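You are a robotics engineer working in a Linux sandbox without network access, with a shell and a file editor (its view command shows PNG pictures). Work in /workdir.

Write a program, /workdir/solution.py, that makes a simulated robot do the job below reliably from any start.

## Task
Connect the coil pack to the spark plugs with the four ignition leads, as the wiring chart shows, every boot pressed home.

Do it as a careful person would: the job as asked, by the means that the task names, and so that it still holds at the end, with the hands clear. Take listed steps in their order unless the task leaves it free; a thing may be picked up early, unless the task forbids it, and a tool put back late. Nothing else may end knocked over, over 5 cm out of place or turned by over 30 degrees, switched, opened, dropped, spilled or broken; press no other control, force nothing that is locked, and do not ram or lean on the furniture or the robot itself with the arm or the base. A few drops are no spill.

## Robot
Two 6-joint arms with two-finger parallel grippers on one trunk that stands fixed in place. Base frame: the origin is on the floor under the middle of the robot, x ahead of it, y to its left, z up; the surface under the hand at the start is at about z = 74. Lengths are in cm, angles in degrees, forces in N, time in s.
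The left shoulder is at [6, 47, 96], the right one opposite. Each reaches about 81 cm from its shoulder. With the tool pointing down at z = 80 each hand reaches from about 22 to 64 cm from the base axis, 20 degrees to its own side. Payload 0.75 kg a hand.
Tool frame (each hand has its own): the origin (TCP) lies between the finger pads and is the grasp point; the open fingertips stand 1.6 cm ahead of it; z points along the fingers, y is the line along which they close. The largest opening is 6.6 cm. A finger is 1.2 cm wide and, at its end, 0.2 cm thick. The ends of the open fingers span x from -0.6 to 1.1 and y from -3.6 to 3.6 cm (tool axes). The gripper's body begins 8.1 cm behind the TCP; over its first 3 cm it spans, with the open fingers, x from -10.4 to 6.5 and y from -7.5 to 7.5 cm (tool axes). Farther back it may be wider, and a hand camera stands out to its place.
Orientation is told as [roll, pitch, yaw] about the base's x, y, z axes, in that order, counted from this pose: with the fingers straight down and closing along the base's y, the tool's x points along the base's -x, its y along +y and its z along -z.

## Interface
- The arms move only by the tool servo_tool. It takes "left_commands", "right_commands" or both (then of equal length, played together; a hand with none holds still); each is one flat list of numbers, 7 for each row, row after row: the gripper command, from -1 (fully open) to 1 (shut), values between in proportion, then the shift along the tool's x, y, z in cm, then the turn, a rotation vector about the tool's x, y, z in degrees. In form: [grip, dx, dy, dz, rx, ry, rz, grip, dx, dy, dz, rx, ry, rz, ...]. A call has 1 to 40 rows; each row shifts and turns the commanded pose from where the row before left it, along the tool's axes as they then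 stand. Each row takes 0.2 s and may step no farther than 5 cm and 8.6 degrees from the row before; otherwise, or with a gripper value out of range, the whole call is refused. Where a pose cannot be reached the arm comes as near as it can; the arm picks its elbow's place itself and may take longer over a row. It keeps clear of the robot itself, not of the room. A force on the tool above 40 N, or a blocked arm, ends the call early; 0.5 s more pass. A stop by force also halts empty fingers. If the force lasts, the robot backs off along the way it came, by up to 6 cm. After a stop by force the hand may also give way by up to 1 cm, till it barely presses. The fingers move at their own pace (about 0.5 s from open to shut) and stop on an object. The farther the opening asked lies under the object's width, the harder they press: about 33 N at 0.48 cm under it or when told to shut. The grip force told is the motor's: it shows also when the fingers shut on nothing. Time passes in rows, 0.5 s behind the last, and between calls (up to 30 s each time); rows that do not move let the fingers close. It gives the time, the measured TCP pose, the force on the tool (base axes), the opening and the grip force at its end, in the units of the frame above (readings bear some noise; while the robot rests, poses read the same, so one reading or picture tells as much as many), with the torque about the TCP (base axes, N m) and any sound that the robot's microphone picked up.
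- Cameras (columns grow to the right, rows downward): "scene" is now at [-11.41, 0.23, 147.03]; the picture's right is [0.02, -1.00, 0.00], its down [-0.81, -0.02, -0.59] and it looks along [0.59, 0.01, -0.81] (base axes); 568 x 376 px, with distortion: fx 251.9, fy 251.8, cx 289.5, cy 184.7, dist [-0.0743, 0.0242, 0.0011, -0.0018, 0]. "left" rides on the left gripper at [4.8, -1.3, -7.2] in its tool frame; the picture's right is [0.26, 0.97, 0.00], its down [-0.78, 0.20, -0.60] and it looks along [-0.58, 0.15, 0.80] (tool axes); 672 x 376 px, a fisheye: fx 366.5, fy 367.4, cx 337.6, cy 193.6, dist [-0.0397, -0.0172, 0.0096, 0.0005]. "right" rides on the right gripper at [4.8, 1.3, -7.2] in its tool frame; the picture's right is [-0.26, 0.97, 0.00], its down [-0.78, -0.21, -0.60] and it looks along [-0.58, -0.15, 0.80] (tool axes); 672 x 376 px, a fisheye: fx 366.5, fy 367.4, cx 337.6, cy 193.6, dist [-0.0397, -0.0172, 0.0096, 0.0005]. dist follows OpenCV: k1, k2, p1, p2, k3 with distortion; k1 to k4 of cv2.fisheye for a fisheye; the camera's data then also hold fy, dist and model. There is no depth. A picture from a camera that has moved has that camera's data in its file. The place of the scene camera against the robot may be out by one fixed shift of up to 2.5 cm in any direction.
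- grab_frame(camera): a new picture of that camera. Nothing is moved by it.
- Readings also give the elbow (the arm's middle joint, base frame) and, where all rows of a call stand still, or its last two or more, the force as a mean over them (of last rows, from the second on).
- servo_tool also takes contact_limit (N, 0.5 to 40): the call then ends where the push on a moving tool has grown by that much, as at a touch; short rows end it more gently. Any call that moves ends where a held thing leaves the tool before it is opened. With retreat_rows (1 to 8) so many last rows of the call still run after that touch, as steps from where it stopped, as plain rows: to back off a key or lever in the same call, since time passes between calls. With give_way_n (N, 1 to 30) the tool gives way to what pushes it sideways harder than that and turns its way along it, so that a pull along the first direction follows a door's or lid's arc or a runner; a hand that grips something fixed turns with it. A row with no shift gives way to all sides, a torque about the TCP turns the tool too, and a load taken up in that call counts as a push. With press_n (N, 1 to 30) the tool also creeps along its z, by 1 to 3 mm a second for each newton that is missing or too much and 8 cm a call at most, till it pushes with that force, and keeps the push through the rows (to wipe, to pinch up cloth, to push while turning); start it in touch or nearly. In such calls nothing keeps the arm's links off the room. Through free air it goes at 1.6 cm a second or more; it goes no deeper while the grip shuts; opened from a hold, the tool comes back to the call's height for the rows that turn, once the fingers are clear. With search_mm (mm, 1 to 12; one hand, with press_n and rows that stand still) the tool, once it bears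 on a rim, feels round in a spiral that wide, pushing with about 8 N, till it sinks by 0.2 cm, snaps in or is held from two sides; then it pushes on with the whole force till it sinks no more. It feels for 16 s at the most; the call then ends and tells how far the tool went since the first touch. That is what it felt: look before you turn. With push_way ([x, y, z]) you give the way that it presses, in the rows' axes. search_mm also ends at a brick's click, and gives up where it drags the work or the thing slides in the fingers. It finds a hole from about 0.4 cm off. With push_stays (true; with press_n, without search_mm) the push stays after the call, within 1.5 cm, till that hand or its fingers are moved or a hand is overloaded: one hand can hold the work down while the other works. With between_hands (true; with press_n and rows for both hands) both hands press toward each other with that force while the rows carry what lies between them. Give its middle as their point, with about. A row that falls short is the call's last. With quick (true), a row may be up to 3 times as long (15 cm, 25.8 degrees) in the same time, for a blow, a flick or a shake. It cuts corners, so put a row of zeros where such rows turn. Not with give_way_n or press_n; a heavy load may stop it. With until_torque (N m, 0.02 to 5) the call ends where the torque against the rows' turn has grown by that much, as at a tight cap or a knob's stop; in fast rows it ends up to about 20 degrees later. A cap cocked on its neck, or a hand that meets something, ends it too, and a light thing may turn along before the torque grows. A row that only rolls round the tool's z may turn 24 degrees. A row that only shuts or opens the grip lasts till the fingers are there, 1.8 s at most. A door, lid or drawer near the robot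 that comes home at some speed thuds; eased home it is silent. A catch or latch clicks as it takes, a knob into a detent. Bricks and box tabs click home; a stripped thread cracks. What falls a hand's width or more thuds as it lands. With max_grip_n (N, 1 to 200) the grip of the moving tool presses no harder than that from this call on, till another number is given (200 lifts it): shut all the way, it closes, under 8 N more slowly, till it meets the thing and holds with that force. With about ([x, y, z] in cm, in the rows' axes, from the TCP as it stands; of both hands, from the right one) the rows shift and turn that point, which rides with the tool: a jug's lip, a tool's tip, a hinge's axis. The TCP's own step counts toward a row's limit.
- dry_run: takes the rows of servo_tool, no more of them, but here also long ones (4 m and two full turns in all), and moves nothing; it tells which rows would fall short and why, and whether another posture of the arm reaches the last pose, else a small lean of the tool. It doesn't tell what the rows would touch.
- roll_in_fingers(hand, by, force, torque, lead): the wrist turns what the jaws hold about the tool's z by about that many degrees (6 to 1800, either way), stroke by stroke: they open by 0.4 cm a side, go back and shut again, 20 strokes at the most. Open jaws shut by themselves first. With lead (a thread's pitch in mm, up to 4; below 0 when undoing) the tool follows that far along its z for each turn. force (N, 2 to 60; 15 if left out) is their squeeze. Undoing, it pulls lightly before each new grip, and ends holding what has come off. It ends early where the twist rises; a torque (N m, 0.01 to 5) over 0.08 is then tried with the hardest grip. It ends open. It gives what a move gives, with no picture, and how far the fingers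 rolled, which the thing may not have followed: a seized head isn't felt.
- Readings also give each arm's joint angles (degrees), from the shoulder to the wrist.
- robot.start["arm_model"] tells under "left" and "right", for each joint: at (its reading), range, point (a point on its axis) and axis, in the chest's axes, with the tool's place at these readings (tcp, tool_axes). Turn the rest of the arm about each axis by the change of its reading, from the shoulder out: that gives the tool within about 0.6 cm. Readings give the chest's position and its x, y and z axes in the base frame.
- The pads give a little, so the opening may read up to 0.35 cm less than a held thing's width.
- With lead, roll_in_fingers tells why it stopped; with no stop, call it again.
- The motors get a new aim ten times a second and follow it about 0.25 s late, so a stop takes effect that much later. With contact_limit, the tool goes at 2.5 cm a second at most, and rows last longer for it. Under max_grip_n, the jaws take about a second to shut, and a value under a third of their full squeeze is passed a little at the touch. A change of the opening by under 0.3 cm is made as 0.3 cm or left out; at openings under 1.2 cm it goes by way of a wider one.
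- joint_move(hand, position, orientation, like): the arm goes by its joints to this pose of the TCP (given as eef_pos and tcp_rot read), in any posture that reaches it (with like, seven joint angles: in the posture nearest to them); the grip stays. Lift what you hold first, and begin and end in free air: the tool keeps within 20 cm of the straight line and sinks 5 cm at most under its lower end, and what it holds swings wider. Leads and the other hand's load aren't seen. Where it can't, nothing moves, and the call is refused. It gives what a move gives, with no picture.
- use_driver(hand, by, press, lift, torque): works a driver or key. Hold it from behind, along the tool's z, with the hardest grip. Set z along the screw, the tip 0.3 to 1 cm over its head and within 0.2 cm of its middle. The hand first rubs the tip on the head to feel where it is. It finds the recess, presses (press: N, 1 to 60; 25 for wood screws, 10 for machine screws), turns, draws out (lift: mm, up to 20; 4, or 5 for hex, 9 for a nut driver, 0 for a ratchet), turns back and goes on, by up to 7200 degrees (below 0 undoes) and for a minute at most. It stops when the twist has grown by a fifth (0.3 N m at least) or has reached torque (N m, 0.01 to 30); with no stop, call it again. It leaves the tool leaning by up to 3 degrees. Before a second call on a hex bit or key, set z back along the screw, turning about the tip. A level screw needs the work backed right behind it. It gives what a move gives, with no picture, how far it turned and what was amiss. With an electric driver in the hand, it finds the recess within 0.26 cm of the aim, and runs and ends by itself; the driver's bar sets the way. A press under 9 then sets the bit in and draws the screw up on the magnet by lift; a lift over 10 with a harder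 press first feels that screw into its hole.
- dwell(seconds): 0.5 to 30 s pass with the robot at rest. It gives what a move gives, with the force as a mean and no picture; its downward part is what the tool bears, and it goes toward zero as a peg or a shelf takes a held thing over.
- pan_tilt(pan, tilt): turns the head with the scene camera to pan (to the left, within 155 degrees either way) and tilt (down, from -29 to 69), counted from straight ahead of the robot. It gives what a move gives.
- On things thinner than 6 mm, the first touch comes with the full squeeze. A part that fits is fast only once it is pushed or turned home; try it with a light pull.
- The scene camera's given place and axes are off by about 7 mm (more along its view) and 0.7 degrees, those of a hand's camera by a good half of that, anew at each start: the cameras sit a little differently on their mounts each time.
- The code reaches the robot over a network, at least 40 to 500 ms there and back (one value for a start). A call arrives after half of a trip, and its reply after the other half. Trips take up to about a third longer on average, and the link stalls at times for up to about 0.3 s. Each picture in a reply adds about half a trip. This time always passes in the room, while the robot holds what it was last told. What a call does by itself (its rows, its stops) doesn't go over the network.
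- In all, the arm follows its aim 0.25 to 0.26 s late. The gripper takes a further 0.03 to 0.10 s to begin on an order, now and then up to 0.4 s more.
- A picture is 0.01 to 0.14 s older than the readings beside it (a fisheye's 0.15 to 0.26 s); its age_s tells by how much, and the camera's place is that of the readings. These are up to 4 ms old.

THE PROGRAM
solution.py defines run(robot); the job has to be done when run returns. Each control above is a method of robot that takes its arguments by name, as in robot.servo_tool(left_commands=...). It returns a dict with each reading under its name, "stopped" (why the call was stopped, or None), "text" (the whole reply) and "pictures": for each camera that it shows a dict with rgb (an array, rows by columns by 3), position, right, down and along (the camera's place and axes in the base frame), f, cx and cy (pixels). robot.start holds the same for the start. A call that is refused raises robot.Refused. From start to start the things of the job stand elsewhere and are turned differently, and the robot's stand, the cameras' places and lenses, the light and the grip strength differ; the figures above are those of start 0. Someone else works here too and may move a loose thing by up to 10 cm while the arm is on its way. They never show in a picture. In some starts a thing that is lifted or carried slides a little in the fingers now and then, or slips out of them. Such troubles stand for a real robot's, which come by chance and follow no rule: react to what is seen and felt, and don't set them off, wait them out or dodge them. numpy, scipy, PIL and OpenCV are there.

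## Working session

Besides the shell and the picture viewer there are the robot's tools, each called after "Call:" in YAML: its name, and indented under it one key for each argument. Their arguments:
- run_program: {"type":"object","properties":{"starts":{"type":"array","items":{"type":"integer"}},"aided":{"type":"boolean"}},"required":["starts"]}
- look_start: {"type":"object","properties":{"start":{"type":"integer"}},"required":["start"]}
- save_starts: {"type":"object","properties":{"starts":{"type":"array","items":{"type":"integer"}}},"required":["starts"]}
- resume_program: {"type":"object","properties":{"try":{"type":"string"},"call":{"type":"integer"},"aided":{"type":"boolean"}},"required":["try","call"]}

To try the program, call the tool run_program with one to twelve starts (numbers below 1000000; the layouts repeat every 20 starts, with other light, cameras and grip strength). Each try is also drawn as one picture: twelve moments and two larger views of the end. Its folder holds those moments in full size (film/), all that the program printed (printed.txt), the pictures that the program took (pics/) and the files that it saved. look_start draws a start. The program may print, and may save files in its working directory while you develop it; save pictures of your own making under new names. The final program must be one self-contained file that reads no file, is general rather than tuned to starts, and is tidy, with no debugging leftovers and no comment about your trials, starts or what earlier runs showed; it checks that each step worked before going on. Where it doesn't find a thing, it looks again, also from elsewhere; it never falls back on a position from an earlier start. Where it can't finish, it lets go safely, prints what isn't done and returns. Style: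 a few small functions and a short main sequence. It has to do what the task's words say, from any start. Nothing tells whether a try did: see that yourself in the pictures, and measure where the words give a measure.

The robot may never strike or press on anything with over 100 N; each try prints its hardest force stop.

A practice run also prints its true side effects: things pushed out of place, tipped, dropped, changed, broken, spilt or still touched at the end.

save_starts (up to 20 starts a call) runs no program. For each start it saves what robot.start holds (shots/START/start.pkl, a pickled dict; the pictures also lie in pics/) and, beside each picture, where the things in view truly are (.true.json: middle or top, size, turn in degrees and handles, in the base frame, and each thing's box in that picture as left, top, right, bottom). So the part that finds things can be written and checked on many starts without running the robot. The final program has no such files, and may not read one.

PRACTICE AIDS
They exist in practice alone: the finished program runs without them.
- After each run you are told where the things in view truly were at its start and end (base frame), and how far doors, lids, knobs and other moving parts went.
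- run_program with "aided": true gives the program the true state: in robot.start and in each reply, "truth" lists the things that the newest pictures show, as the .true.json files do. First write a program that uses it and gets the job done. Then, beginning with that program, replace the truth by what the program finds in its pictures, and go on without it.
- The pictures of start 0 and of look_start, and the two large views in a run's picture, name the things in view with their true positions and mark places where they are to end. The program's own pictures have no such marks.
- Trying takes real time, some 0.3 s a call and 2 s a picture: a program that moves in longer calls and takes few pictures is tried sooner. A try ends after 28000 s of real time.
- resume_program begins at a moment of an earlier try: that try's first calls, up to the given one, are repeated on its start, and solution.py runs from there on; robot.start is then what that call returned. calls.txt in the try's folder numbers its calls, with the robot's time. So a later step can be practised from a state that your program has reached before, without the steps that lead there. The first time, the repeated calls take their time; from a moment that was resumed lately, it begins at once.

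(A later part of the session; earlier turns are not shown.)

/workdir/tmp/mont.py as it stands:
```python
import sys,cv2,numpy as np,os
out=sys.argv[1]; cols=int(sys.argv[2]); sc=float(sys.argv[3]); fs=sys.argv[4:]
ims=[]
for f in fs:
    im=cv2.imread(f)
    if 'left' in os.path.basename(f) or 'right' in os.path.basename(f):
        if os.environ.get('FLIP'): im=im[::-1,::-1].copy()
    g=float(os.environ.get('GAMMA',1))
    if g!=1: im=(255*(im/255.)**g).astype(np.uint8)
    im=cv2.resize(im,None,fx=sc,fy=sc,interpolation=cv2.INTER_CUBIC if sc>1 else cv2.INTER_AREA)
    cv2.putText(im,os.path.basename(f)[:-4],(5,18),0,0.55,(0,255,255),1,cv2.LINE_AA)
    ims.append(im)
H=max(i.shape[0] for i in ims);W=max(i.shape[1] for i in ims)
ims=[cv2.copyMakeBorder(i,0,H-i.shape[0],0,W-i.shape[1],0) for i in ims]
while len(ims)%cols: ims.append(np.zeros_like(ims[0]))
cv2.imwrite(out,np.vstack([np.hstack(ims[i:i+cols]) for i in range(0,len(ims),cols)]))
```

View /workdir/tmp/a.png

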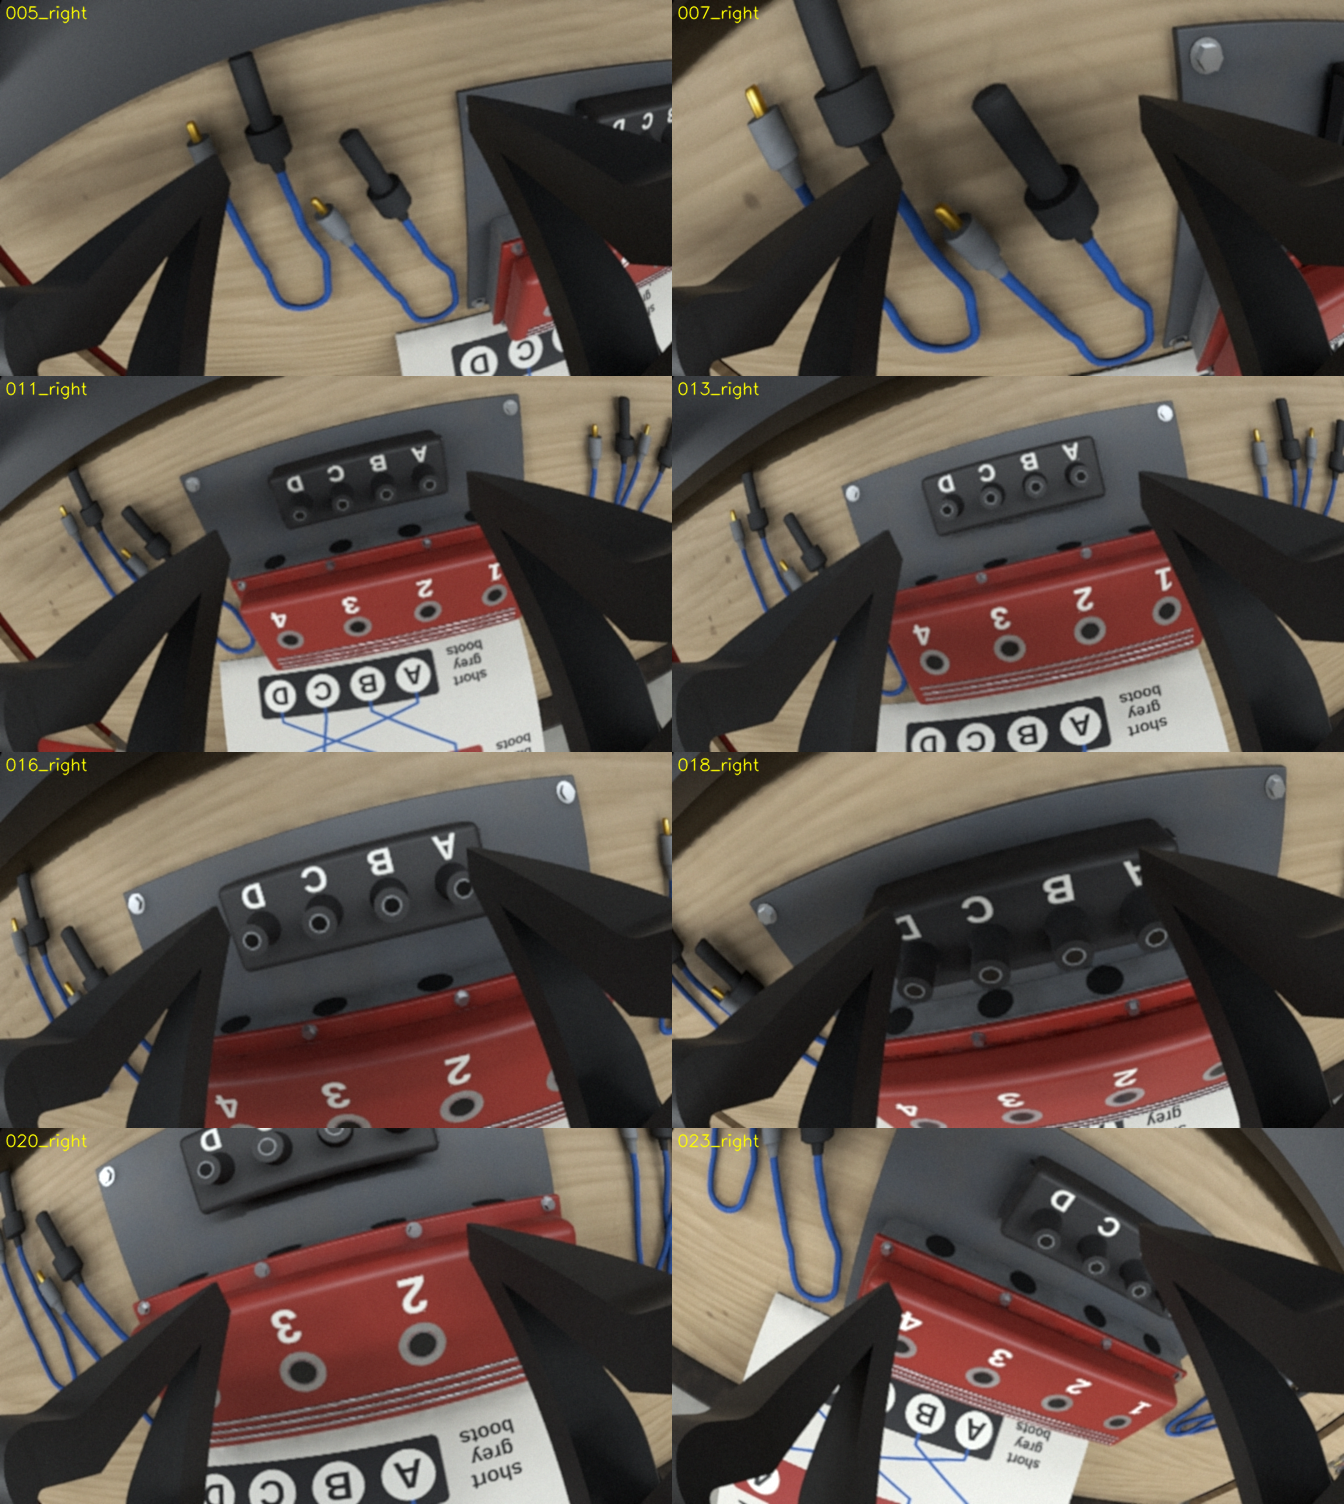

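```bash
cd /workdir; cat > tmp/crop.py <<'E'
import sys,cv2,numpy as np,os
# out scale gamma file x0 y0 x1 y1 [file x0 y0 x1 y1 ...]
out=sys.argv[1];sc=float(sys.argv[2]);g=float(sys.argv[3]);a=sys.argv[4:]
ims=[]
for i in range(0,len(a),5):
    im=cv2.imread(a[i]);x0,y0,x1,y1=map(int,a[i+1:i+5])
    im=(255*(im[y0:y1,x0:x1]/255.)**g).astype(np.uint8)
    ims.append(cv2.resize(im,None,fx=sc,fy=sc,interpolation=cv2.INTER_CUBIC))
if os.environ.get('V'):
    W=max(i.shape[1] for i in ims); cv2.imwrite(out,np.vstack([cv2.copyMakeBorder(i,0,4,0,W-i.shape[1],0) for i in ims]))
else:
    H=max(i.shape[0] for i in ims); cv2.imwrite(out,np.hstack([cv2.copyMakeBorder(i,0,H-i.shape[0],0,4,0) for i in ims]))
E
P=runs/003_start0/pics; V=1 python3 tmp/crop.py tmp/a.png 3 0.6 $P/007_right.png 50 0 480 300 $P/018_right.png 150 110 580 290
```

```text
(no output)
```

View /workdir/tmp/a.png

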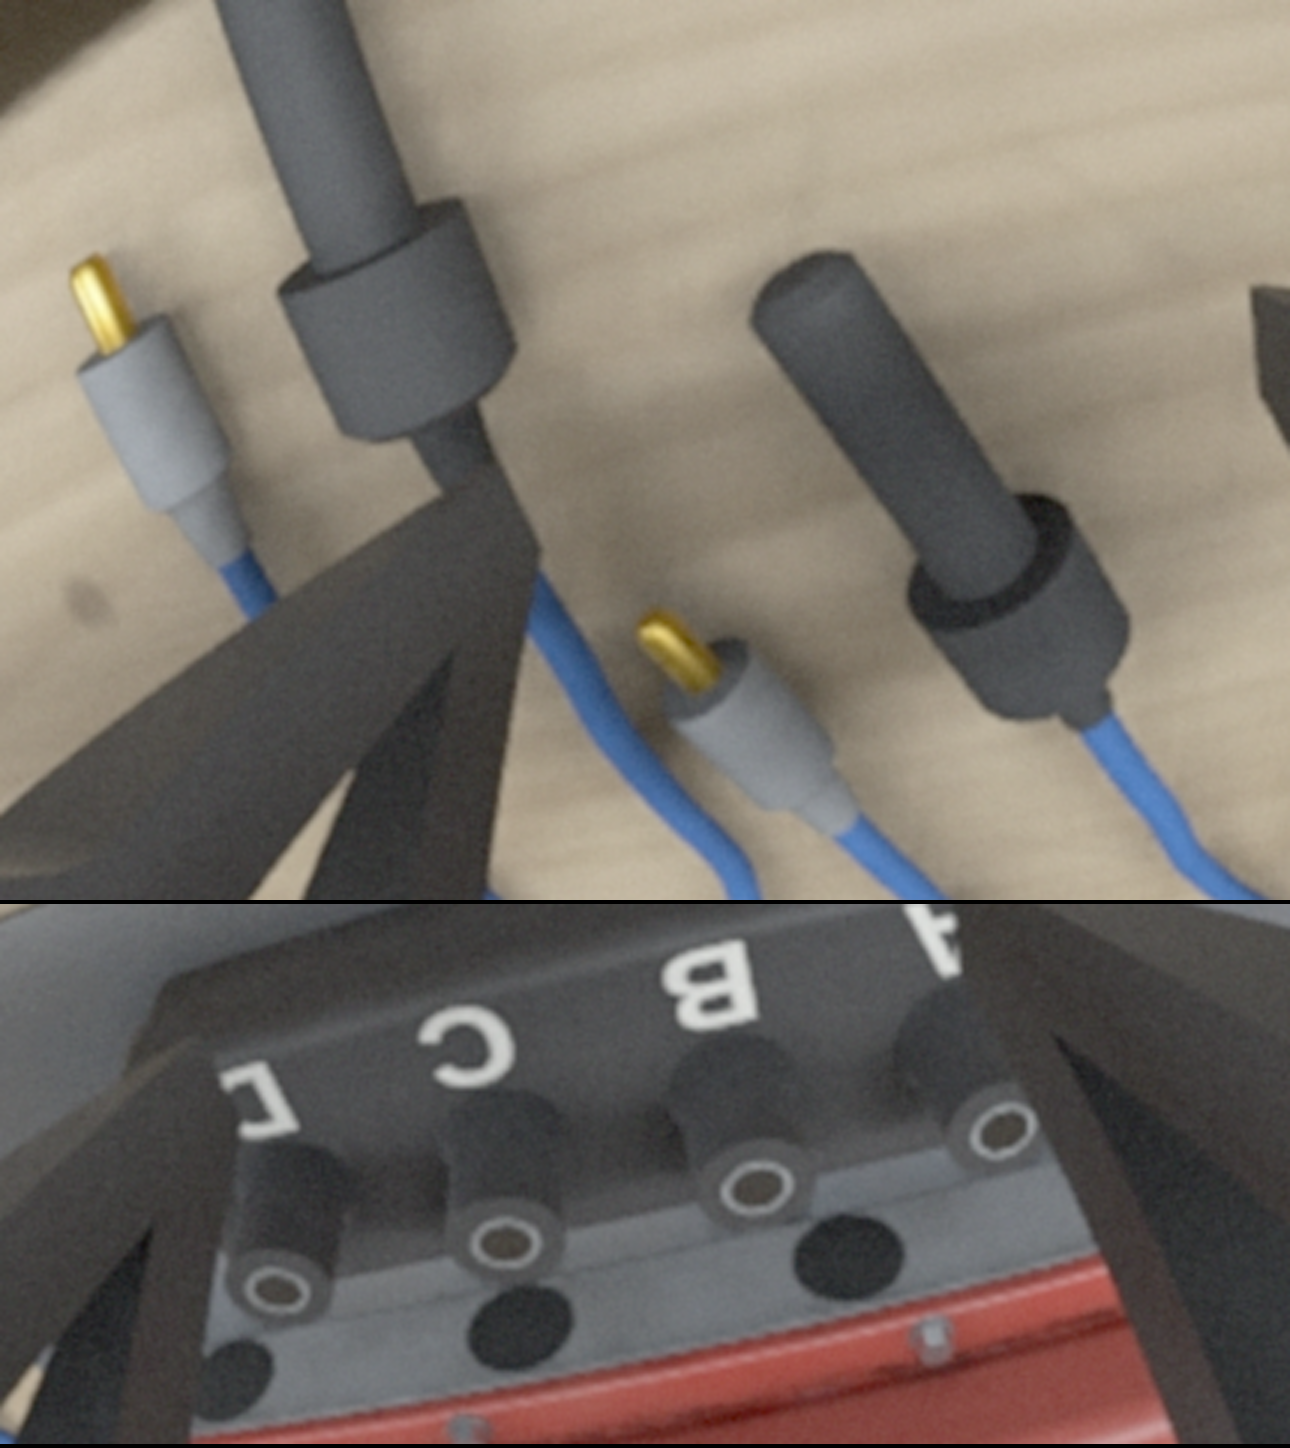

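```bash
mkdir -p /workdir/dev; cd /workdir; cat > dev/base0.py <<'E'
import numpy as np, pickle, time, cv2
from scipy.spatial.transform import Rotation as Rot
DOWN=np.diag([-1.,1,-1])
FLANGE=np.array([[0,0,1],[0,1,0],[-1,0,0.]])
def unit(v): v=np.asarray(v,float); return v/np.linalg.norm(v,axis=-1,keepdims=True)
def turn(v): return Rot.from_rotvec(v,degrees=True).as_matrix()
def rx(a): a=np.radians(a);c,s=np.cos(a),np.sin(a);return np.array([[1,0,0],[0,c,-s],[0,s,c]])
def ry(a): a=np.radians(a);c,s=np.cos(a),np.sin(a);return np.array([[c,0,s],[0,1,0],[-s,0,c]])
def rz(a): a=np.radians(a);c,s=np.cos(a),np.sin(a);return np.array([[c,-s,0],[s,c,0],[0,0,1]])
def pose(R,p):
    T=np.eye(4);T[:3,:3]=R;T[:3,3]=p;return T
inv=np.linalg.inv
def rpy(a): return Rot.from_euler('xyz',a,degrees=True).as_matrix()@DOWN
def rotvec(R): return Rot.from_matrix(R).as_rotvec(degrees=True)
def cam_pose(p):
    R=np.column_stack([p['right'],p['down'],p['along']]);u,s,v=np.linalg.svd(R)
    return pose(u@v,p['position'])
def project(cam,T,X):
    P=(np.asarray(X,float)-T[:3,3])@T[:3,:3]
    k=cam['dist']
    if cam['model']=='fisheye':
        r=np.hypot(P[...,0],P[...,1])+1e-12;t=np.arctan2(r,P[...,2]);t2=t*t
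        s=t*(1+t2*(k[0]+t2*(k[1]+t2*(k[2]+t2*k[3]))))/r
        x,y=P[...,0]*s,P[...,1]*s
    else:
        z=np.maximum(P[...,2],1e-3);a,b=P[...,0]/z,P[...,1]/z;r2=a*a+b*b
        s=1+r2*(k[0]+r2*(k[1]+r2*k[4]))
        x=a*s+2*k[2]*a*b+k[3]*(r2+2*a*a);y=b*s+k[2]*(r2+2*b*b)+2*k[3]*a*b
    return np.stack([cam['f']*x+cam['cx'],cam['fy']*y+cam['cy']],-1)
def rays(cam,T,px):
    px=np.asarray(px,float)
    x=(px[...,0]-cam['cx'])/cam['f'];y=(px[...,1]-cam['cy'])/cam['fy'];k=cam['dist']
    if cam['model']=='fisheye':
        d=np.hypot(x,y)+1e-12;t=d.copy()
        for _ in range(10):
            t2=t*t;t=d/(1+t2*(k[0]+t2*(k[1]+t2*(k[2]+t2*k[3]))))
        v=np.stack([x/d*np.sin(t),y/d*np.sin(t),np.cos(t)],-1)
    else:
        a,b=x.copy(),y.copy()
        for _ in range(15):
            r2=a*a+b*b;s=1+r2*(k[0]+r2*(k[1]+r2*k[4]))
            a,b=(x-2*k[2]*a*b-k[3]*(r2+2*a*a))/s,(y-k[2]*(r2+2*b*b)-2*k[3]*a*b)/s
        v=unit(np.stack([a,b,np.ones_like(a)],-1))
    return v@T[:3,:3].T
def on_plane(cam,T,px,z):
    v=rays(cam,T,px);return T[:3,3]+v*((z-T[2,3])/v[...,2])[...,None]
class Kin:
    def __init__(s,start,side):
        m=start['arm_model'][side];P=np.array(m['point'])
        s.sign=np.array([1,1,1,1,1,1.]) if side=='right' else np.array([-1,1,1,-1,1,-1.])
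        s.shoulder=P[1]+start['chest position']
        s.upper=30.585;s.fore=30.0;s.hand=19.98;s.bend=11.227
        s.range=np.delete(np.array(m['range']),2,0)
    def frames(s,q):
        a=q*s.sign;A=rz(a[0]);B=A@ry(a[1]+s.bend-90);e=s.shoulder+B[:,0]*s.upper
        C=A@ry(a[1]+a[2]-90);w=e+C[:,0]*s.fore;D=C@rx(a[3]);E=D@ry(a[4]);F=E@rx(a[5])
        return e,w,(A,B,C,D,E,F)
    def fk(s,q):
        e,w,F=s.frames(q);F=F[-1]
        return pose(F@FLANGE,w+F[:,0]*s.hand)
    def ik(s,T):
        w=T[:3,3]-T[:3,2]*s.hand-s.shoulder;d=np.linalg.norm(w)
        c=(d*d-s.upper**2-s.fore**2)/(2*s.upper*s.fore)
        if abs(c)>1:return []
        e=np.arccos(c);az=np.degrees(np.arctan2(w[1],w[0]))
        up=np.degrees(np.arctan2(np.hypot(w[0],w[1]),w[2])-np.arctan2(s.fore*np.sin(e),s.upper+s.fore*c))
        q2=up-s.bend;q3=np.degrees(e)+s.bend
        M=(rz(az)@ry(q2+q3-90)).T@T[:3,:3]@FLANGE.T
        out=[]
        for k in (1,-1):
            b=k*np.degrees(np.arccos(np.clip(M[0,0],-1,1)))
            a=np.degrees(np.arctan2(k*M[1,0],-k*M[2,0]));g=np.degrees(np.arctan2(k*M[0,1],k*M[0,2]))
            out.append(np.array([az,q2,q3,a,b,g])*s.sign)
        return out
    def margin(s,q): return np.minimum(q-s.range[:,0],s.range[:,1]-q)
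def read_pose(r,h): return pose(rpy(r[h+'_tcp_rot']),r[h+'_eef_pos'])
def read_q(r,h): return np.delete(np.array(r[h+'_joint angles'],float),2)
class Arm(Kin):
    def __init__(s,robot,side,log):
        Kin.__init__(s,robot.start,side);s.robot=robot;s.side=side;s.r=robot.start;s.log=log
        s.aim=read_pose(s.r,side);s.grip=-1.
        s.mount=inv(s.aim)@cam_pose(s.r['pictures'][side])
    @property
    def q(s): return read_q(s.r,s.side)
    @property
    def T(s): return read_pose(s.r,s.side)
    def near(s,T,q=None):
        q=s.q if q is None else q
        c=[x for x in s.ik(T) if s.margin(x).min()>2]
        return min(c,key=lambda x:np.abs(x-q).sum()) if c else None
    def play(s,poses,**kw):
        for i in range(0,len(poses),40):
            rows=[];A=s.aim
            for B in poses[i:i+40]:
                D=inv(A)@B;rows+=[s.grip,*D[:3,3],*rotvec(D[:3,:3])];A=B
            s.r=s.robot.servo_tool(**{s.side+'_commands':[float(x) for x in rows]},**kw);s.aim=A
            s.log.append(('servo',s.side,A,s.r))
            if s.r['stopped']: print('STOPPED',s.r['stopped']); break
        return s.r
    def line(s,T,step=3.,still=0,**kw):
        D=inv(s.aim)@T;v=rotvec(D[:3,:3]);n=int(max(1,np.ceil(np.linalg.norm(D[:3,3])/step),np.ceil(np.linalg.norm(v)/8)))
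        return s.play([s.aim@pose(turn(v*k/n),D[:3,3]*k/n) for k in range(1,n+1)]+[T]*still,**kw)
    def joints(s,q,still=0):
        q0=s.near(s.aim)
        n=1
        while True:
            P=[s.fk(q0+(q-q0)*k/n) for k in range(n+1)]
            if np.abs(q-q0).max()/n<12 and all(np.linalg.norm((inv(a)@b)[:3,3])<4 and np.linalg.norm(rotvec((inv(a)@b)[:3,:3]))<8.3 for a,b in zip(P,P[1:])):break
            n+=1
        return s.play(P[1:]+P[-1:]*still)
    def pic(s):
        r=s.robot.grab_frame(camera=s.side);p=r['pictures'][s.side]
        s.log.append(('pic',s.side,p,s.r,r.get('truth')));return p
    def show(s,tag=''):
        h=s.side;r=s.r
        print(tag,h,'aim',np.round(s.aim[:3,3],2),'at',r[h+'_eef_pos'],r[h+'_tcp_rot'],'q',s.q,'F',r[h+'_contact_force'],'w',r[h+'_width'],r[h+'_grasp_force'],'t',r['time'],r['stopped'] or '',{k:v for k,v in r.items() if not k.startswith(('left','right','chest','head')) and k not in('text','truth','pictures','time','stopped','arm_model')})
E
cat > dev/exp1.py <<'E'
def run(robot):
    log=[('start',robot.start)]
    arms={h:Arm(robot,h,log) for h in ('left','right')}
    rng=np.random.default_rng(int(abs(robot.start['left_eef_pos'][0])*100))
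    park={h:pose(DOWN,[28,38*s,106]) for h,s in (('left',1),('right',-1))}
    for h in arms: arms[h].line(park[h])
    log.append(('pic','scene',robot.grab_frame(camera='scene')['pictures']['scene'],arms['right'].r,None))
    p=log[-1][2];rgb=p['rgb'].astype(int)
    m=((rgb[...,0]>1.9*rgb[...,1])&(rgb[...,0]>1.9*rgb[...,2])&(rgb[...,0]>60)).astype(np.uint8)
    n,lab,stats,cen=cv2.connectedComponentsWithStats(m)
    X=on_plane(p,cam_pose(p),cen,82)
    ok=[i for i in range(1,n) if 30<X[i,0]<58 and abs(X[i,1])<20]
    c=X[max(ok,key=lambda i:stats[i,4])];print('cover',c)
    for h,a in arms.items():
        k=0
        while k<22:
            tgt=c+[-6+rng.normal()*2,rng.normal()*3,-1]
            az=rng.uniform(-80,80) if rng.random()<.75 else rng.uniform(-180,180);el=rng.uniform(32,89);d=rng.uniform(17,32)
            z=rz(az)@ry(el)@[1,0,0];x=rz(az)@[0,1,0]
            C=pose(np.column_stack([x,np.cross(z,x),z])@rz(rng.normal()*25),tgt-z*d)
            T=C@inv(a.mount)@pose(ry(0),[0,0,0])
            q=a.near(T)
            if q is None or a.margin(q).min()<8 or q[2]<25 or abs(q[4])<15 or q[4]*a.q[4]<0: continue
            q0=a.near(a.aim);bad=False
            for t in np.linspace(0,1,15):
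                F=a.fk(q0+(q-q0)*t)
                B=np.array([[0,3.6,1.6],[0,-3.6,1.6]]+[[x,y,zz] for x in(-10.4,6.5) for y in(-7.5,7.5) for zz in (-8,-14)])@F[:3,:3].T+F[:3,3]
                if (B[:,2]<np.where(B[:,0]>c[0]+6,104,np.where(B[:,0]>c[0]-8,88,84))).any() or (B[:,1]*(1 if h=='right' else -1)).max()>24: bad=True
            if bad: continue
            a.joints(q,still=2);a.pic();a.show(k);k+=1
        a.line(pose(a.aim[:3,:3],a.aim[:3,3]+[0,0,3])) if a.near(pose(a.aim[:3,:3],a.aim[:3,3]+[0,0,3])) is not None else 0
        a.joints(a.near(park[h]))
    pickle.dump(log,open('log.pkl','wb'))
E
cat dev/base0.py dev/exp1.py > solution.py
cat > tmp/t.py <<'E'
import sys;sys.path.insert(0,'dev')
from base0 import *
for s in range(3):
  d=pickle.load(open(f'shots/{s}/start.pkl','rb'))
  for h in ('left','right'):
    k=Kin(d,h);q=np.delete(np.array(d['arm_model'][h]['at']),2)
    print(k.fk(q)[:3,3]-d[h+'_eef_pos'],rotvec(k.fk(q)[:3,:3].T@read_pose(d,h)[:3,:3]),k.ik(read_pose(d,h))[0]-q)
    M=inv(read_pose(d,h))@cam_pose(d['pictures'][h]);print(np.round(M[:3].T,3).tolist(),{a:b for a,b in d['pictures'][h].items() if a in('f','fy','cx','cy','dist')})
E
python3 tmp/t.py
```

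```text
[-0.0150251  -0.02320049  0.01357491] [-0.00601395 -0.04406542 -0.08030032] [-0.01425823 -0.04005071  0.08117928 -0.04153346 -0.05820758  0.06251301]
[[0.255, 0.967, -0.0], [-0.775, 0.204, -0.597], [-0.578, 0.153, 0.802], [4.802, -1.359, -7.169]] {'f': 366.5, 'cx': 337.6, 'cy': 193.6, 'fy': 367.4, 'dist': array([-0.0397, -0.0172,  0.0096,  0.0005])}
[-5.89849227e-05 -2.23879940e-02 -6.27913468e-03] [ 0.026638   -0.02528084  0.09203845] [ 0.04100317  0.02791212 -0.05050802 -0.03588173  0.02095081  0.13371681]
[[-0.256, 0.967, -0.001], [-0.775, -0.206, -0.598], [-0.578, -0.152, 0.802], [4.836, 1.277, -7.181]] {'f': 366.5, 'cx': 337.6, 'cy': 193.6, 'fy': 367.4, 'dist': array([-0.0397, -0.0172,  0.0096,  0.0005])}
[-0.01185965  0.00334521 -0.0207375 ] [ 0.02655079 -0.04782723  0.00629427] [ 0.00035766 -0.01668525 -0.0134604  -0.02265981 -0.01965531 -0.00719313]
[[0.258, 0.966, 0.001], [-0.775, 0.207, -0.596], [-0.576, 0.153, 0.803], [4.87, -1.27, -7.154]] {'f': 366.5, 'cx': 337.6, 'cy': 193.6, 'fy': 367.4, 'dist': array([-0.0397, -0.0172,  0.0096,  0.0005])}
[-0.01165395 -0.00818541 -0.0013034 ] [ 0.0306668  -0.07265562  0.07503336] [ 0.03576019  0.00266345 -0.00630808 -0.069004   -0.03321449  0.10809541]
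[[-0.254, 0.967, 0.001], [-0.777, -0.204, -0.596], [-0.576, -0.152, 0.803], [4.821, 1.258, -7.193]] {'f': 366.5, 'cx': 337.6, 'cy': 193.6, 'fy': 367.4, 'dist': array([-0.0397, -0.0172,  0.0096,  0.0005])}
[-0.00790763  0.01677529 -0.00494109] [ 0.04696909 -0.07119453 -0.08094269] [ 0.01615393 -0.02275474  0.02653497 -0.02954156 -0.08366217  0.0984473 ]
[[0.256, 0.967, -0.001], [-0.775, 0.204, -0.598], [-0.578, 0.154, 0.801], [4.755, -1.259, -7.17]] {'f': 366.5, 'cx': 337.6, 'cy': 193.6, 'fy': 367.4, 'dist': array([-0.0397, -0.0172,  0.0096,  0.0005])}
[ 0.01026609  0.01048331 -0.02126825] [-0.01152255 -0.00353996  0.05493296] [-0.00650609 -0.03312826 -0.00089916  0.00666449  0.0240637   0.04883736]
[[-0.256, 0.967, -0.001], [-0.774, -0.205, -0.599], [-0.579, -0.153, 0.801], [4.821, 1.261, -7.181]] {'f': 366.5, 'cx': 337.6, 'cy': 193.6, 'fy': 367.4, 'dist': array([-0.0397, -0.0172,  0.0096,  0.0005])}
```

Call:
run_program:
  starts: [0,3,9]

```text
start 0: the program ran to its end; ended at 155 s after 95 calls; force stops 0; side effects: none; picture: runs/004_start0/film.png
truly, at the start (base frame, cm): blue ignition lead middle [43.3, 34.2, 74.8]; long black boot middle [32.2, 41.9, 75.3], turned -114.0 degrees; short grey boot middle [31.6, 36.1, 74.9], turned -112.0 degrees; blue ignition lead middle [42.9, 29.5, 74.8]; long black boot middle [29.6, 31.4, 75.3], turned -87.0 degrees; short grey boot middle [31.4, 26.8, 74.8], turned -88.0 degrees; blue ignition lead middle [43.0, -22.0, 74.6]; long black boot middle [29.5, -23.5, 75.3], turned -74.0 degrees; short grey boot middle [32.7, -27.6, 74.8], turned -74.0 degrees; blue ignition lead middle [35.9, -32.2, 74.6]; long black boot middle [22.7, -29.2, 75.3], turned -93.0 degrees; short grey boot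 middle [24.4, -34.1, 74.8], turned -93.0 degrees; wiring chart middle [62.4, -4.7, 87.3], turned -92.0 degrees
truly, at the end (base frame, cm): blue ignition lead middle [43.3, 34.2, 74.8]; long black boot middle [32.2, 41.9, 75.3], turned -114.0 degrees; short grey boot middle [31.6, 36.1, 74.9], turned -112.0 degrees; blue ignition lead middle [42.9, 29.5, 74.8]; long black boot middle [29.6, 31.4, 75.3], turned -87.0 degrees; short grey boot middle [31.4, 26.8, 74.8], turned -88.0 degrees; blue ignition lead middle [43.0, -22.0, 74.6]; long black boot middle [29.5, -23.5, 75.3], turned -74.0 degrees; short grey boot middle [32.7, -27.6, 74.8], turned -74.0 degrees; blue ignition lead middle [35.9, -32.2, 74.6]; long black boot middle [22.7, -29.2, 75.3], turned -93.0 degrees; short grey boot middle [24.4, -34.1, 74.8], turned -93.0 degrees
m [27.    0.22 92.82] at [27.27, 0.14, 92.81] [-27.4, 22.3, 72.3] q [ 75.5  56.2  31.  -28.8 113.7  -9.2] F [-4.8, -19.6, -2.6] w 6.6 0.1 t 102.4  {}
7 right aim [31.04  6.79 99.32] at [31.02, 6.96, 98.16] [21.5, 24.3, -26.3] q [56.9 36.3 56.7 27.1 68.8 82. ] F [3.4, 4.7, -1.7] w 6.6 0.0 t 107.1  {}
8 right aim [27.17 -1.46 89.97] at [27.53, -1.64, 90.13] [-3.6, 4.7, 17.9] q [64.3 37.3 64.7  0.9 83.9 46. ] F [-4.1, -7.7, -0.1] w 6.6 0.1 t 109.8  {}
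9 right aim [23.41 -3.76 95.08] at [23.86, -3.89, 94.45] [5.0, -4.2, 31.6] q [66.8 19.3 86.2  1.9 68.2 34.3] F [5.1, 10.9, 0.6] w 6.6 0.1 t 111.4  {}
10 right aim [39.02 -5.61 92.84] at [38.91, -5.72, 92.84] [-16.9, 8.5, 156.3] q [  53.    24.6   83.    -5.    54.1 -102.3] F [-6.6, -6.9, -0.1] w 6.6 0.0 t 115.7  {}
11 right aim [26.89  1.24 90.47] at [27.21, 1.12, 90.51] [-24.5, 9.9, 48.0] q [ 73.   58.1  28.9 -19.4 111.4  18.6] F [-4.8, -17.7, -2.0] w 6.6 0.0 t 119.8  {}
12 right aim [29.05  3.67 97.12] at [29.07, 3.81, 95.84] [7.6, 21.1, -19.1] q [57.8 41.4 49.1 22.3 86.8 77.5] F [11.0, 16.5, 2.0] w 6.6 0.1 t 123.1  {}
13 right aim [ 29.54 -16.14  95.55] at [29.81, -16.21, 95.42] [-24.1, 3.4, 119.7] q [ 59.7  -2.2 117.  -20.   47.2 -49.4] F [4.4, 7.5, 0.1] w 6.6 0.1 t 128.4  {}
14 right aim [25.15  3.49 92.28] at [25.49, 3.12, 92.09] [8.8, -4.5, -14.2] q [70.  32.7 69.3 -3.7 68.8 84.9] F [-3.1, -11.9, -2.2] w 6.6 0.0 t 132.9  {}
15 right aim [30.94 -1.99 95.39] at [31.07, -2.04, 95.44] [-5.5, 15.3, 21.1] q [ 59.   51.1  30.4   5.4 113.9  38.6] F [-10.1, -16.5, -3.4] w 6.6 0.0 t 135.2  {}
16 right aim [27.53  1.32 94.9 ] at [27.8, 1.16, 95.05] [1.5, 18.4, 22.2] q [ 60.9  54.   26.1  13.7 113.   42.8] F [-8.2, -15.7, -3.6] w 6.6 0.0 t 136.6  {}
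17 right aim [26.75  3.87 95.71] at [26.79, 3.89, 94.66] [14.0, 17.4, -16.1] q [60.7 33.5 65.3 20.8 71.9 74.1] F [6.8, 14.0, 0.9] w 6.6 0.0 t 138.9  {}
18 right aim [18.25 -5.72 94.38] at [18.58, -5.76, 93.68] [-24.0, 4.4, 59.4] q [ 82.3  25.5  81.3 -20.3  87.2  25.4] F [1.0, 11.8, -1.9] w 6.6 0.1 t 142.4  {}
19 right aim [ 27.38 -11.16  92.54] at [27.6, -11.23, 92.2] [11.6, -16.3, 67.7] q [ 51.5   9.1 108.1  20.   52.1 -28.9] F [6.2, 8.4, -0.6] w 6.6 0.0 t 144.9  {}
20 right aim [ 29.85   4.19 100.42] at [30.13, 3.99, 100.33] [2.9, 15.1, -34.2] q [59.5 45.9 30.6 15.1 99.2 97.1] F [-8.6, -16.4, -4.2] w 6.6 0.2 t 148.8  {}
21 right aim [23.31 -4.68 91.51] at [23.66, -4.72, 90.94] [14.5, -2.1, 4.2] q [65.1 16.  99.5  6.8 51.1 57. ] F [5.9, 10.0, -1.5] w 6.6 0.1 t 151.0  {}

start 3: the program ran to its end; ended at 139 s after 95 calls; force stops 0; side effects: none; picture: runs/004_start3/film.png
truly, at the start (base frame, cm): blue ignition lead middle [48.5, 39.7, 74.6]; long black boot middle [38.6, 49.0, 75.3], turned -123.0 degrees; short grey boot middle [37.6, 44.0, 74.8], turned -124.0 degrees; blue ignition lead middle [43.8, 29.7, 74.6]; long black boot middle [30.3, 30.3, 75.3], turned -82.0 degrees; short grey boot middle [32.8, 25.8, 74.8], turned -83.0 degrees; blue ignition lead middle [41.2, -25.6, 74.6]; long black boot middle [31.1, -16.5, 75.3], turned -122.0 degrees; short grey boot middle [30.2, -21.6, 74.8], turned -122.0 degrees; blue ignition lead middle [47.3, -40.3, 74.6]; long black boot middle [36.3, -32.3, 75.3], turned -116.0 degrees; short grey boot middle [36.0, -37.5, 74.8], turned -116.0 degrees; wiring chart middle [71.4, 13.1, 87.3], turned -102.0 degrees
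truly, at the end (base frame, cm): blue ignition lead middle [48.5, 39.7, 74.6]; long black boot middle [38.6, 49.0, 75.3], turned -123.0 degrees; short grey boot middle [37.6, 44.0, 74.8], turned -124.0 degrees; blue ignition lead middle [43.8, 29.7, 74.6]; long black boot middle [30.3, 30.3, 75.3], turned -82.0 degrees; short grey boot middle [32.8, 25.8, 74.8], turned -83.0 degrees; blue ignition lead middle [41.2, -25.6, 74.6]; long black boot middle [31.1, -16.5, 75.3], turned -122.0 degrees; short grey boot middle [30.2, -21.6, 74.8], turned -122.0 degrees; blue ignition lead middle [47.3, -40.3, 74.6]; long black boot middle [36.3, -32.3, 75.3], turned -116.0 degrees; short grey boot middle [36.0, -37.5, 74.8], turned -116.0 degrees
  -2.42 93.49] at [19.3, -2.4, 92.78] [-36.7, 3.0, 72.3] q [ 87.4  31.4  77.6 -34.6  85.8  21.4] F [1.0, 15.0, -1.3] w 6.6 0.0 t 89.3  {}
7 right aim [28.75  4.94 89.01] at [28.44, 4.79, 89.11] [15.2, 0.0, -35.0] q [ 67.7  36.1  70.   -3.8  59.  104.2] F [-5.1, -12.3, 1.2] w 6.6 0.1 t 93.5  {}
8 right aim [34.29  0.18 88.98] at [34.16, 0.39, 88.15] [21.0, 4.0, 3.5] q [53.4 35.  75.3 19.5 57.3 41.7] F [8.8, 13.1, -1.5] w 6.6 0.1 t 95.9  {}
9 right aim [33.86  0.25 87.18] at [34.06, 0.04, 86.41] [19.2, -5.9, 19.5] q [54.7 34.4 79.7 16.  51.1 25.7] F [8.5, 11.7, -2.9] w 6.6 0.0 t 97.8  {}
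10 right aim [31.73 -3.91 90.39] at [31.63, -3.7, 89.78] [18.8, -12.0, 47.4] q [52.4 25.1 89.2 22.  54.2 -8.2] F [6.1, 9.5, -1.8] w 6.6 0.0 t 99.8  {}
11 right aim [ 27.93 -12.94  91.65] at [28.2, -12.86, 91.51] [-17.8, -14.6, 88.6] q [ 61.5   3.8 117.6 -15.2  38.7 -14.5] F [3.5, 8.5, -1.4] w 6.6 0.1 t 102.4  {}
12 right aim [ 32.25  -6.7  101.37] at [32.09, -6.53, 101.52] [4.0, 14.2, 80.2] q [ 57.9  39.6  39.8  -1.9 115.2 -22.5] F [-10.8, -16.5, -5.8] w 6.6 0.1 t 105.0  {}
13 right aim [ 25.8  -13.19  91.93] at [25.7, -12.92, 91.74] [19.8, -18.8, 35.6] q [ 53.2   0.4 122.8  23.5  35.4  -2.5] F [5.3, 6.7, -1.6] w 6.6 0.1 t 108.0  {}
14 right aim [ 28.71   1.16 102.61] at [28.98, 0.99, 102.73] [7.4, 15.1, 4.3] q [ 58.3  43.6  30.5  17.4 108.   60.1] F [-10.9, -17.2, -6.8] w 6.6 0.0 t 111.0  {}
15 right aim [32.33  5.63 88.34] at [32.71, 5.41, 87.48] [19.5, 8.2, -46.1] q [ 62.6  38.3  70.6   1.6  50.  109.2] F [9.3, 13.0, -0.7] w 6.6 0.0 t 113.9  {}
16 right aim [32.58 -6.69 93.94] at [32.55, -6.44, 93.44] [26.1, 4.7, 36.4] q [46.2 26.9 80.  27.5 74.8  3.1] F [8.0, 11.0, -0.7] w 6.6 0.0 t 117.3  {}
17 right aim [33.32 -8.61 93.69] at [33.58, -8.59, 93.25] [1.7, -5.4, 82.0] q [ 52.6  22.7  83.3   4.4  70.2 -30.9] F [8.8, 10.2, -0.4] w 6.6 0.0 t 119.9  {}
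18 right aim [30.88  8.54 96.94] at [31.14, 8.15, 96.96] [27.6, 16.4, -57.1] q [ 66.3  30.8  68.4  -3.5  49.1 128.9] F [-4.8, -13.1, -1.5] w 6.6 0.0 t 124.7  {}
19 right aim [34.44 -9.05 95.64] at [34.26, -8.93, 95.25] [4.5, 6.9, 85.6] q [ 53.4  30.9  66.2   0.1  91.3 -32. ] F [-1.1, -1.2, -2.3] w 6.6 0.1 t 129.7  {}
20 right aim [32.74 -7.86 91.07] at [32.68, -7.75, 90.63] [8.7, -9.2, 64.1] q [ 51.4  22.8  89.2  12.   61.6 -18.7] F [7.3, 9.9, -0.7] w 6.6 0.1 t 131.8  {}
21 right aim [28.38  2.92 87.  ] at [28.35, 2.59, 87.07] [0.9, -20.8, 38.6] q [ 69.3  31.7  83.3 -13.2  47.3  37.9] F [-3.5, -10.7, 0.4] w 6.6 0.1 t 134.0  {}

start 9: the program ran to its end; ended at 146 s after 95 calls; force stops 0; side effects: none; picture: runs/004_start9/film.png
truly, at the start (base frame, cm): blue ignition lead middle [52.2, 29.9, 74.6]; long black boot middle [40.9, 37.4, 75.3], turned -114.0 degrees; short grey boot middle [40.7, 32.3, 74.8], turned -114.0 degrees; blue ignition lead middle [60.6, 21.9, 74.6]; long black boot middle [47.0, 21.4, 75.3], turned -77.0 degrees; short grey boot middle [49.9, 17.1, 74.8], turned -78.0 degrees; blue ignition lead middle [58.2, -30.3, 74.6]; long black boot middle [44.6, -30.3, 75.3], turned -80.0 degrees; short grey boot middle [47.3, -34.7, 74.8], turned -80.0 degrees; blue ignition lead middle [53.4, -39.4, 74.6]; long black boot middle [39.9, -38.6, 75.3], turned -84.0 degrees; short grey boot middle [42.3, -43.1, 74.8], turned -84.0 degrees
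truly, at the end (base frame, cm): blue ignition lead middle [52.2, 29.9, 74.6]; long black boot middle [40.9, 37.4, 75.3], turned -114.0 degrees; short grey boot middle [40.7, 32.3, 74.8], turned -114.0 degrees; blue ignition lead middle [60.6, 21.9, 74.6]; long black boot middle [47.0, 21.4, 75.3], turned -77.0 degrees; short grey boot middle [49.9, 17.1, 74.8], turned -78.0 degrees; blue ignition lead middle [58.2, -30.3, 74.6]; long black boot middle [44.6, -30.3, 75.3], turned -80.0 degrees; short grey boot middle [47.3, -34.7, 74.8], turned -80.0 degrees; blue ignition lead middle [53.4, -39.4, 74.6]; long black boot middle [39.9, -38.6, 75.3], turned -84.0 degrees; short grey boot middle [42.3, -43.1, 74.8], turned -84.0 degrees
 94.25] [-12.1, -6.1, 77.5] q [ 47.5   9.7 101.6  -8.8  57.8 -25.4] F [6.8, 7.4, -0.8] w 6.6 0.0 t 93.6  {}
7 right aim [37.79 -5.45 96.06] at [38.05, -5.65, 96.1] [3.3, 12.3, 3.5] q [48.1 41.8 45.9 11.1 98.7 45.9] F [-11.1, -12.6, -3.5] w 6.6 0.0 t 97.0  {}
8 right aim [ 30.33 -12.92 100.34] at [30.55, -12.75, 99.74] [-17.1, 19.7, 82.8] q [ 64.8  20.4  77.9 -22.4  94.8 -20.4] F [4.0, 10.5, 0.3] w 6.6 0.1 t 100.5  {}
9 right aim [45.12  0.1  95.47] at [45.13, 0.23, 95.55] [3.7, 18.6, -71.4] q [ 45.6  52.9  27.3  14.8  87.8 118.5] F [-14.4, -14.2, -2.9] w 6.6 0.1 t 105.7  {}
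10 right aim [40.57  0.46 96.19] at [40.76, 0.72, 94.95] [12.3, -0.4, -62.9] q [ 56.1  44.7  42.7  -6.3  82.  119.2] F [12.6, 17.5, 2.0] w 6.6 0.1 t 107.6  {}
11 right aim [30.82  2.3  89.66] at [30.92, 2.22, 88.66] [0.3, -12.3, -3.8] q [ 67.3  41.2  61.2 -12.   73.5  74. ] F [5.3, 11.6, -3.1] w 6.6 0.0 t 110.4  {}
12 right aim [ 39.36 -11.71  94.95] at [39.51, -11.58, 94.43] [4.6, -6.1, 68.9] q [ 43.8  25.2  77.1   7.   74.2 -27.1] F [9.1, 10.4, -1.0] w 6.6 0.1 t 113.5  {}
13 right aim [ 40.14  -8.67 102.79] at [40.05, -8.59, 102.81] [6.5, 33.6, -36.3] q [35.9 33.1 54.2 34.1 95.8 76.7] F [-12.4, -8.8, -4.7] w 6.6 0.0 t 117.7  {}
14 right aim [35.25 -4.88 86.43] at [35.44, -4.92, 85.89] [16.2, -21.1, -8.3] q [ 59.9  25.9  97.7 -22.2  35.   80.9] F [4.2, 6.6, -2.3] w 6.6 0.0 t 121.2  {}
15 right aim [ 38.81 -11.84  92.36] at [38.62, -11.88, 92.05] [-10.7, 0.1, 61.9] q [ 51.5  25.9  80.9 -11.1  71.7  -7.1] F [-4.4, -5.5, -1.3] w 6.6 0.2 t 124.4  {}
16 right aim [37.21 -5.03 89.39] at [37.4, -5.25, 89.36] [-4.3, 12.4, 30.1] q [52.8 50.  43.6  0.8 99.5 22.2] F [-9.0, -11.4, -0.3] w 6.6 0.1 t 126.7  {}
17 right aim [26.78 -4.79 90.86] at [26.98, -4.88, 90.17] [-15.2, -13.9, 30.1] q [ 72.1  26.7  85.3 -21.9  69.7  51.7] F [4.6, 11.5, -0.5] w 6.6 0.0 t 128.7  {}
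18 right aim [ 37.39 -16.87  94.85] at [37.34, -16.79, 94.34] [16.7, -4.7, 53.4] q [ 36.1  17.8  90.4  18.1  73.3 -23.5] F [7.1, 6.0, -0.7] w 6.6 0.1 t 131.4  {}
19 right aim [30.76 -8.86 88.52] at [30.88, -8.66, 89.18] [-20.8, -12.0, 41.8] q [ 67.2  24.2  92.4 -26.6  64.5  39.4] F [0.3, 0.5, 3.3] w 6.6 0.0 t 134.0  {}
20 right aim [42.73 -8.08 89.87] at [42.55, -8.07, 89.97] [-3.1, 15.8, 113.5] q [ 52.5  44.1  54.  -15.3  87.  -60. ] F [-9.2, -12.4, -1.5] w 6.6 0.1 t 137.3  {}
21 right aim [40.23 -5.31 98.86] at [40.21, -5.22, 97.97] [6.6, 16.3, -11.1] q [ 44.4  44.1  38.9  17.5 100.2  59. ] F [-4.1, -2.8, -4.7] w 6.6 0.0 t 141.9  {}
```

```bash
cd /workdir; ls runs dev tmp; P=runs/004_start0/pics; python3 tmp/mont.py tmp/a.png 4 0.58 $(ls $P/*_left.png | tail -22 | head -12) $(ls $P/*_right.png | tail -22 | head -12)
```

```text
dev:
base0.py
exp1.py

runs:
002_start1
003_start0
004_start0
004_start3
004_start9

tmp:
a.png
crop.py
m.py
m0.png
m1.png
m2.png
mont.py
t.py
```

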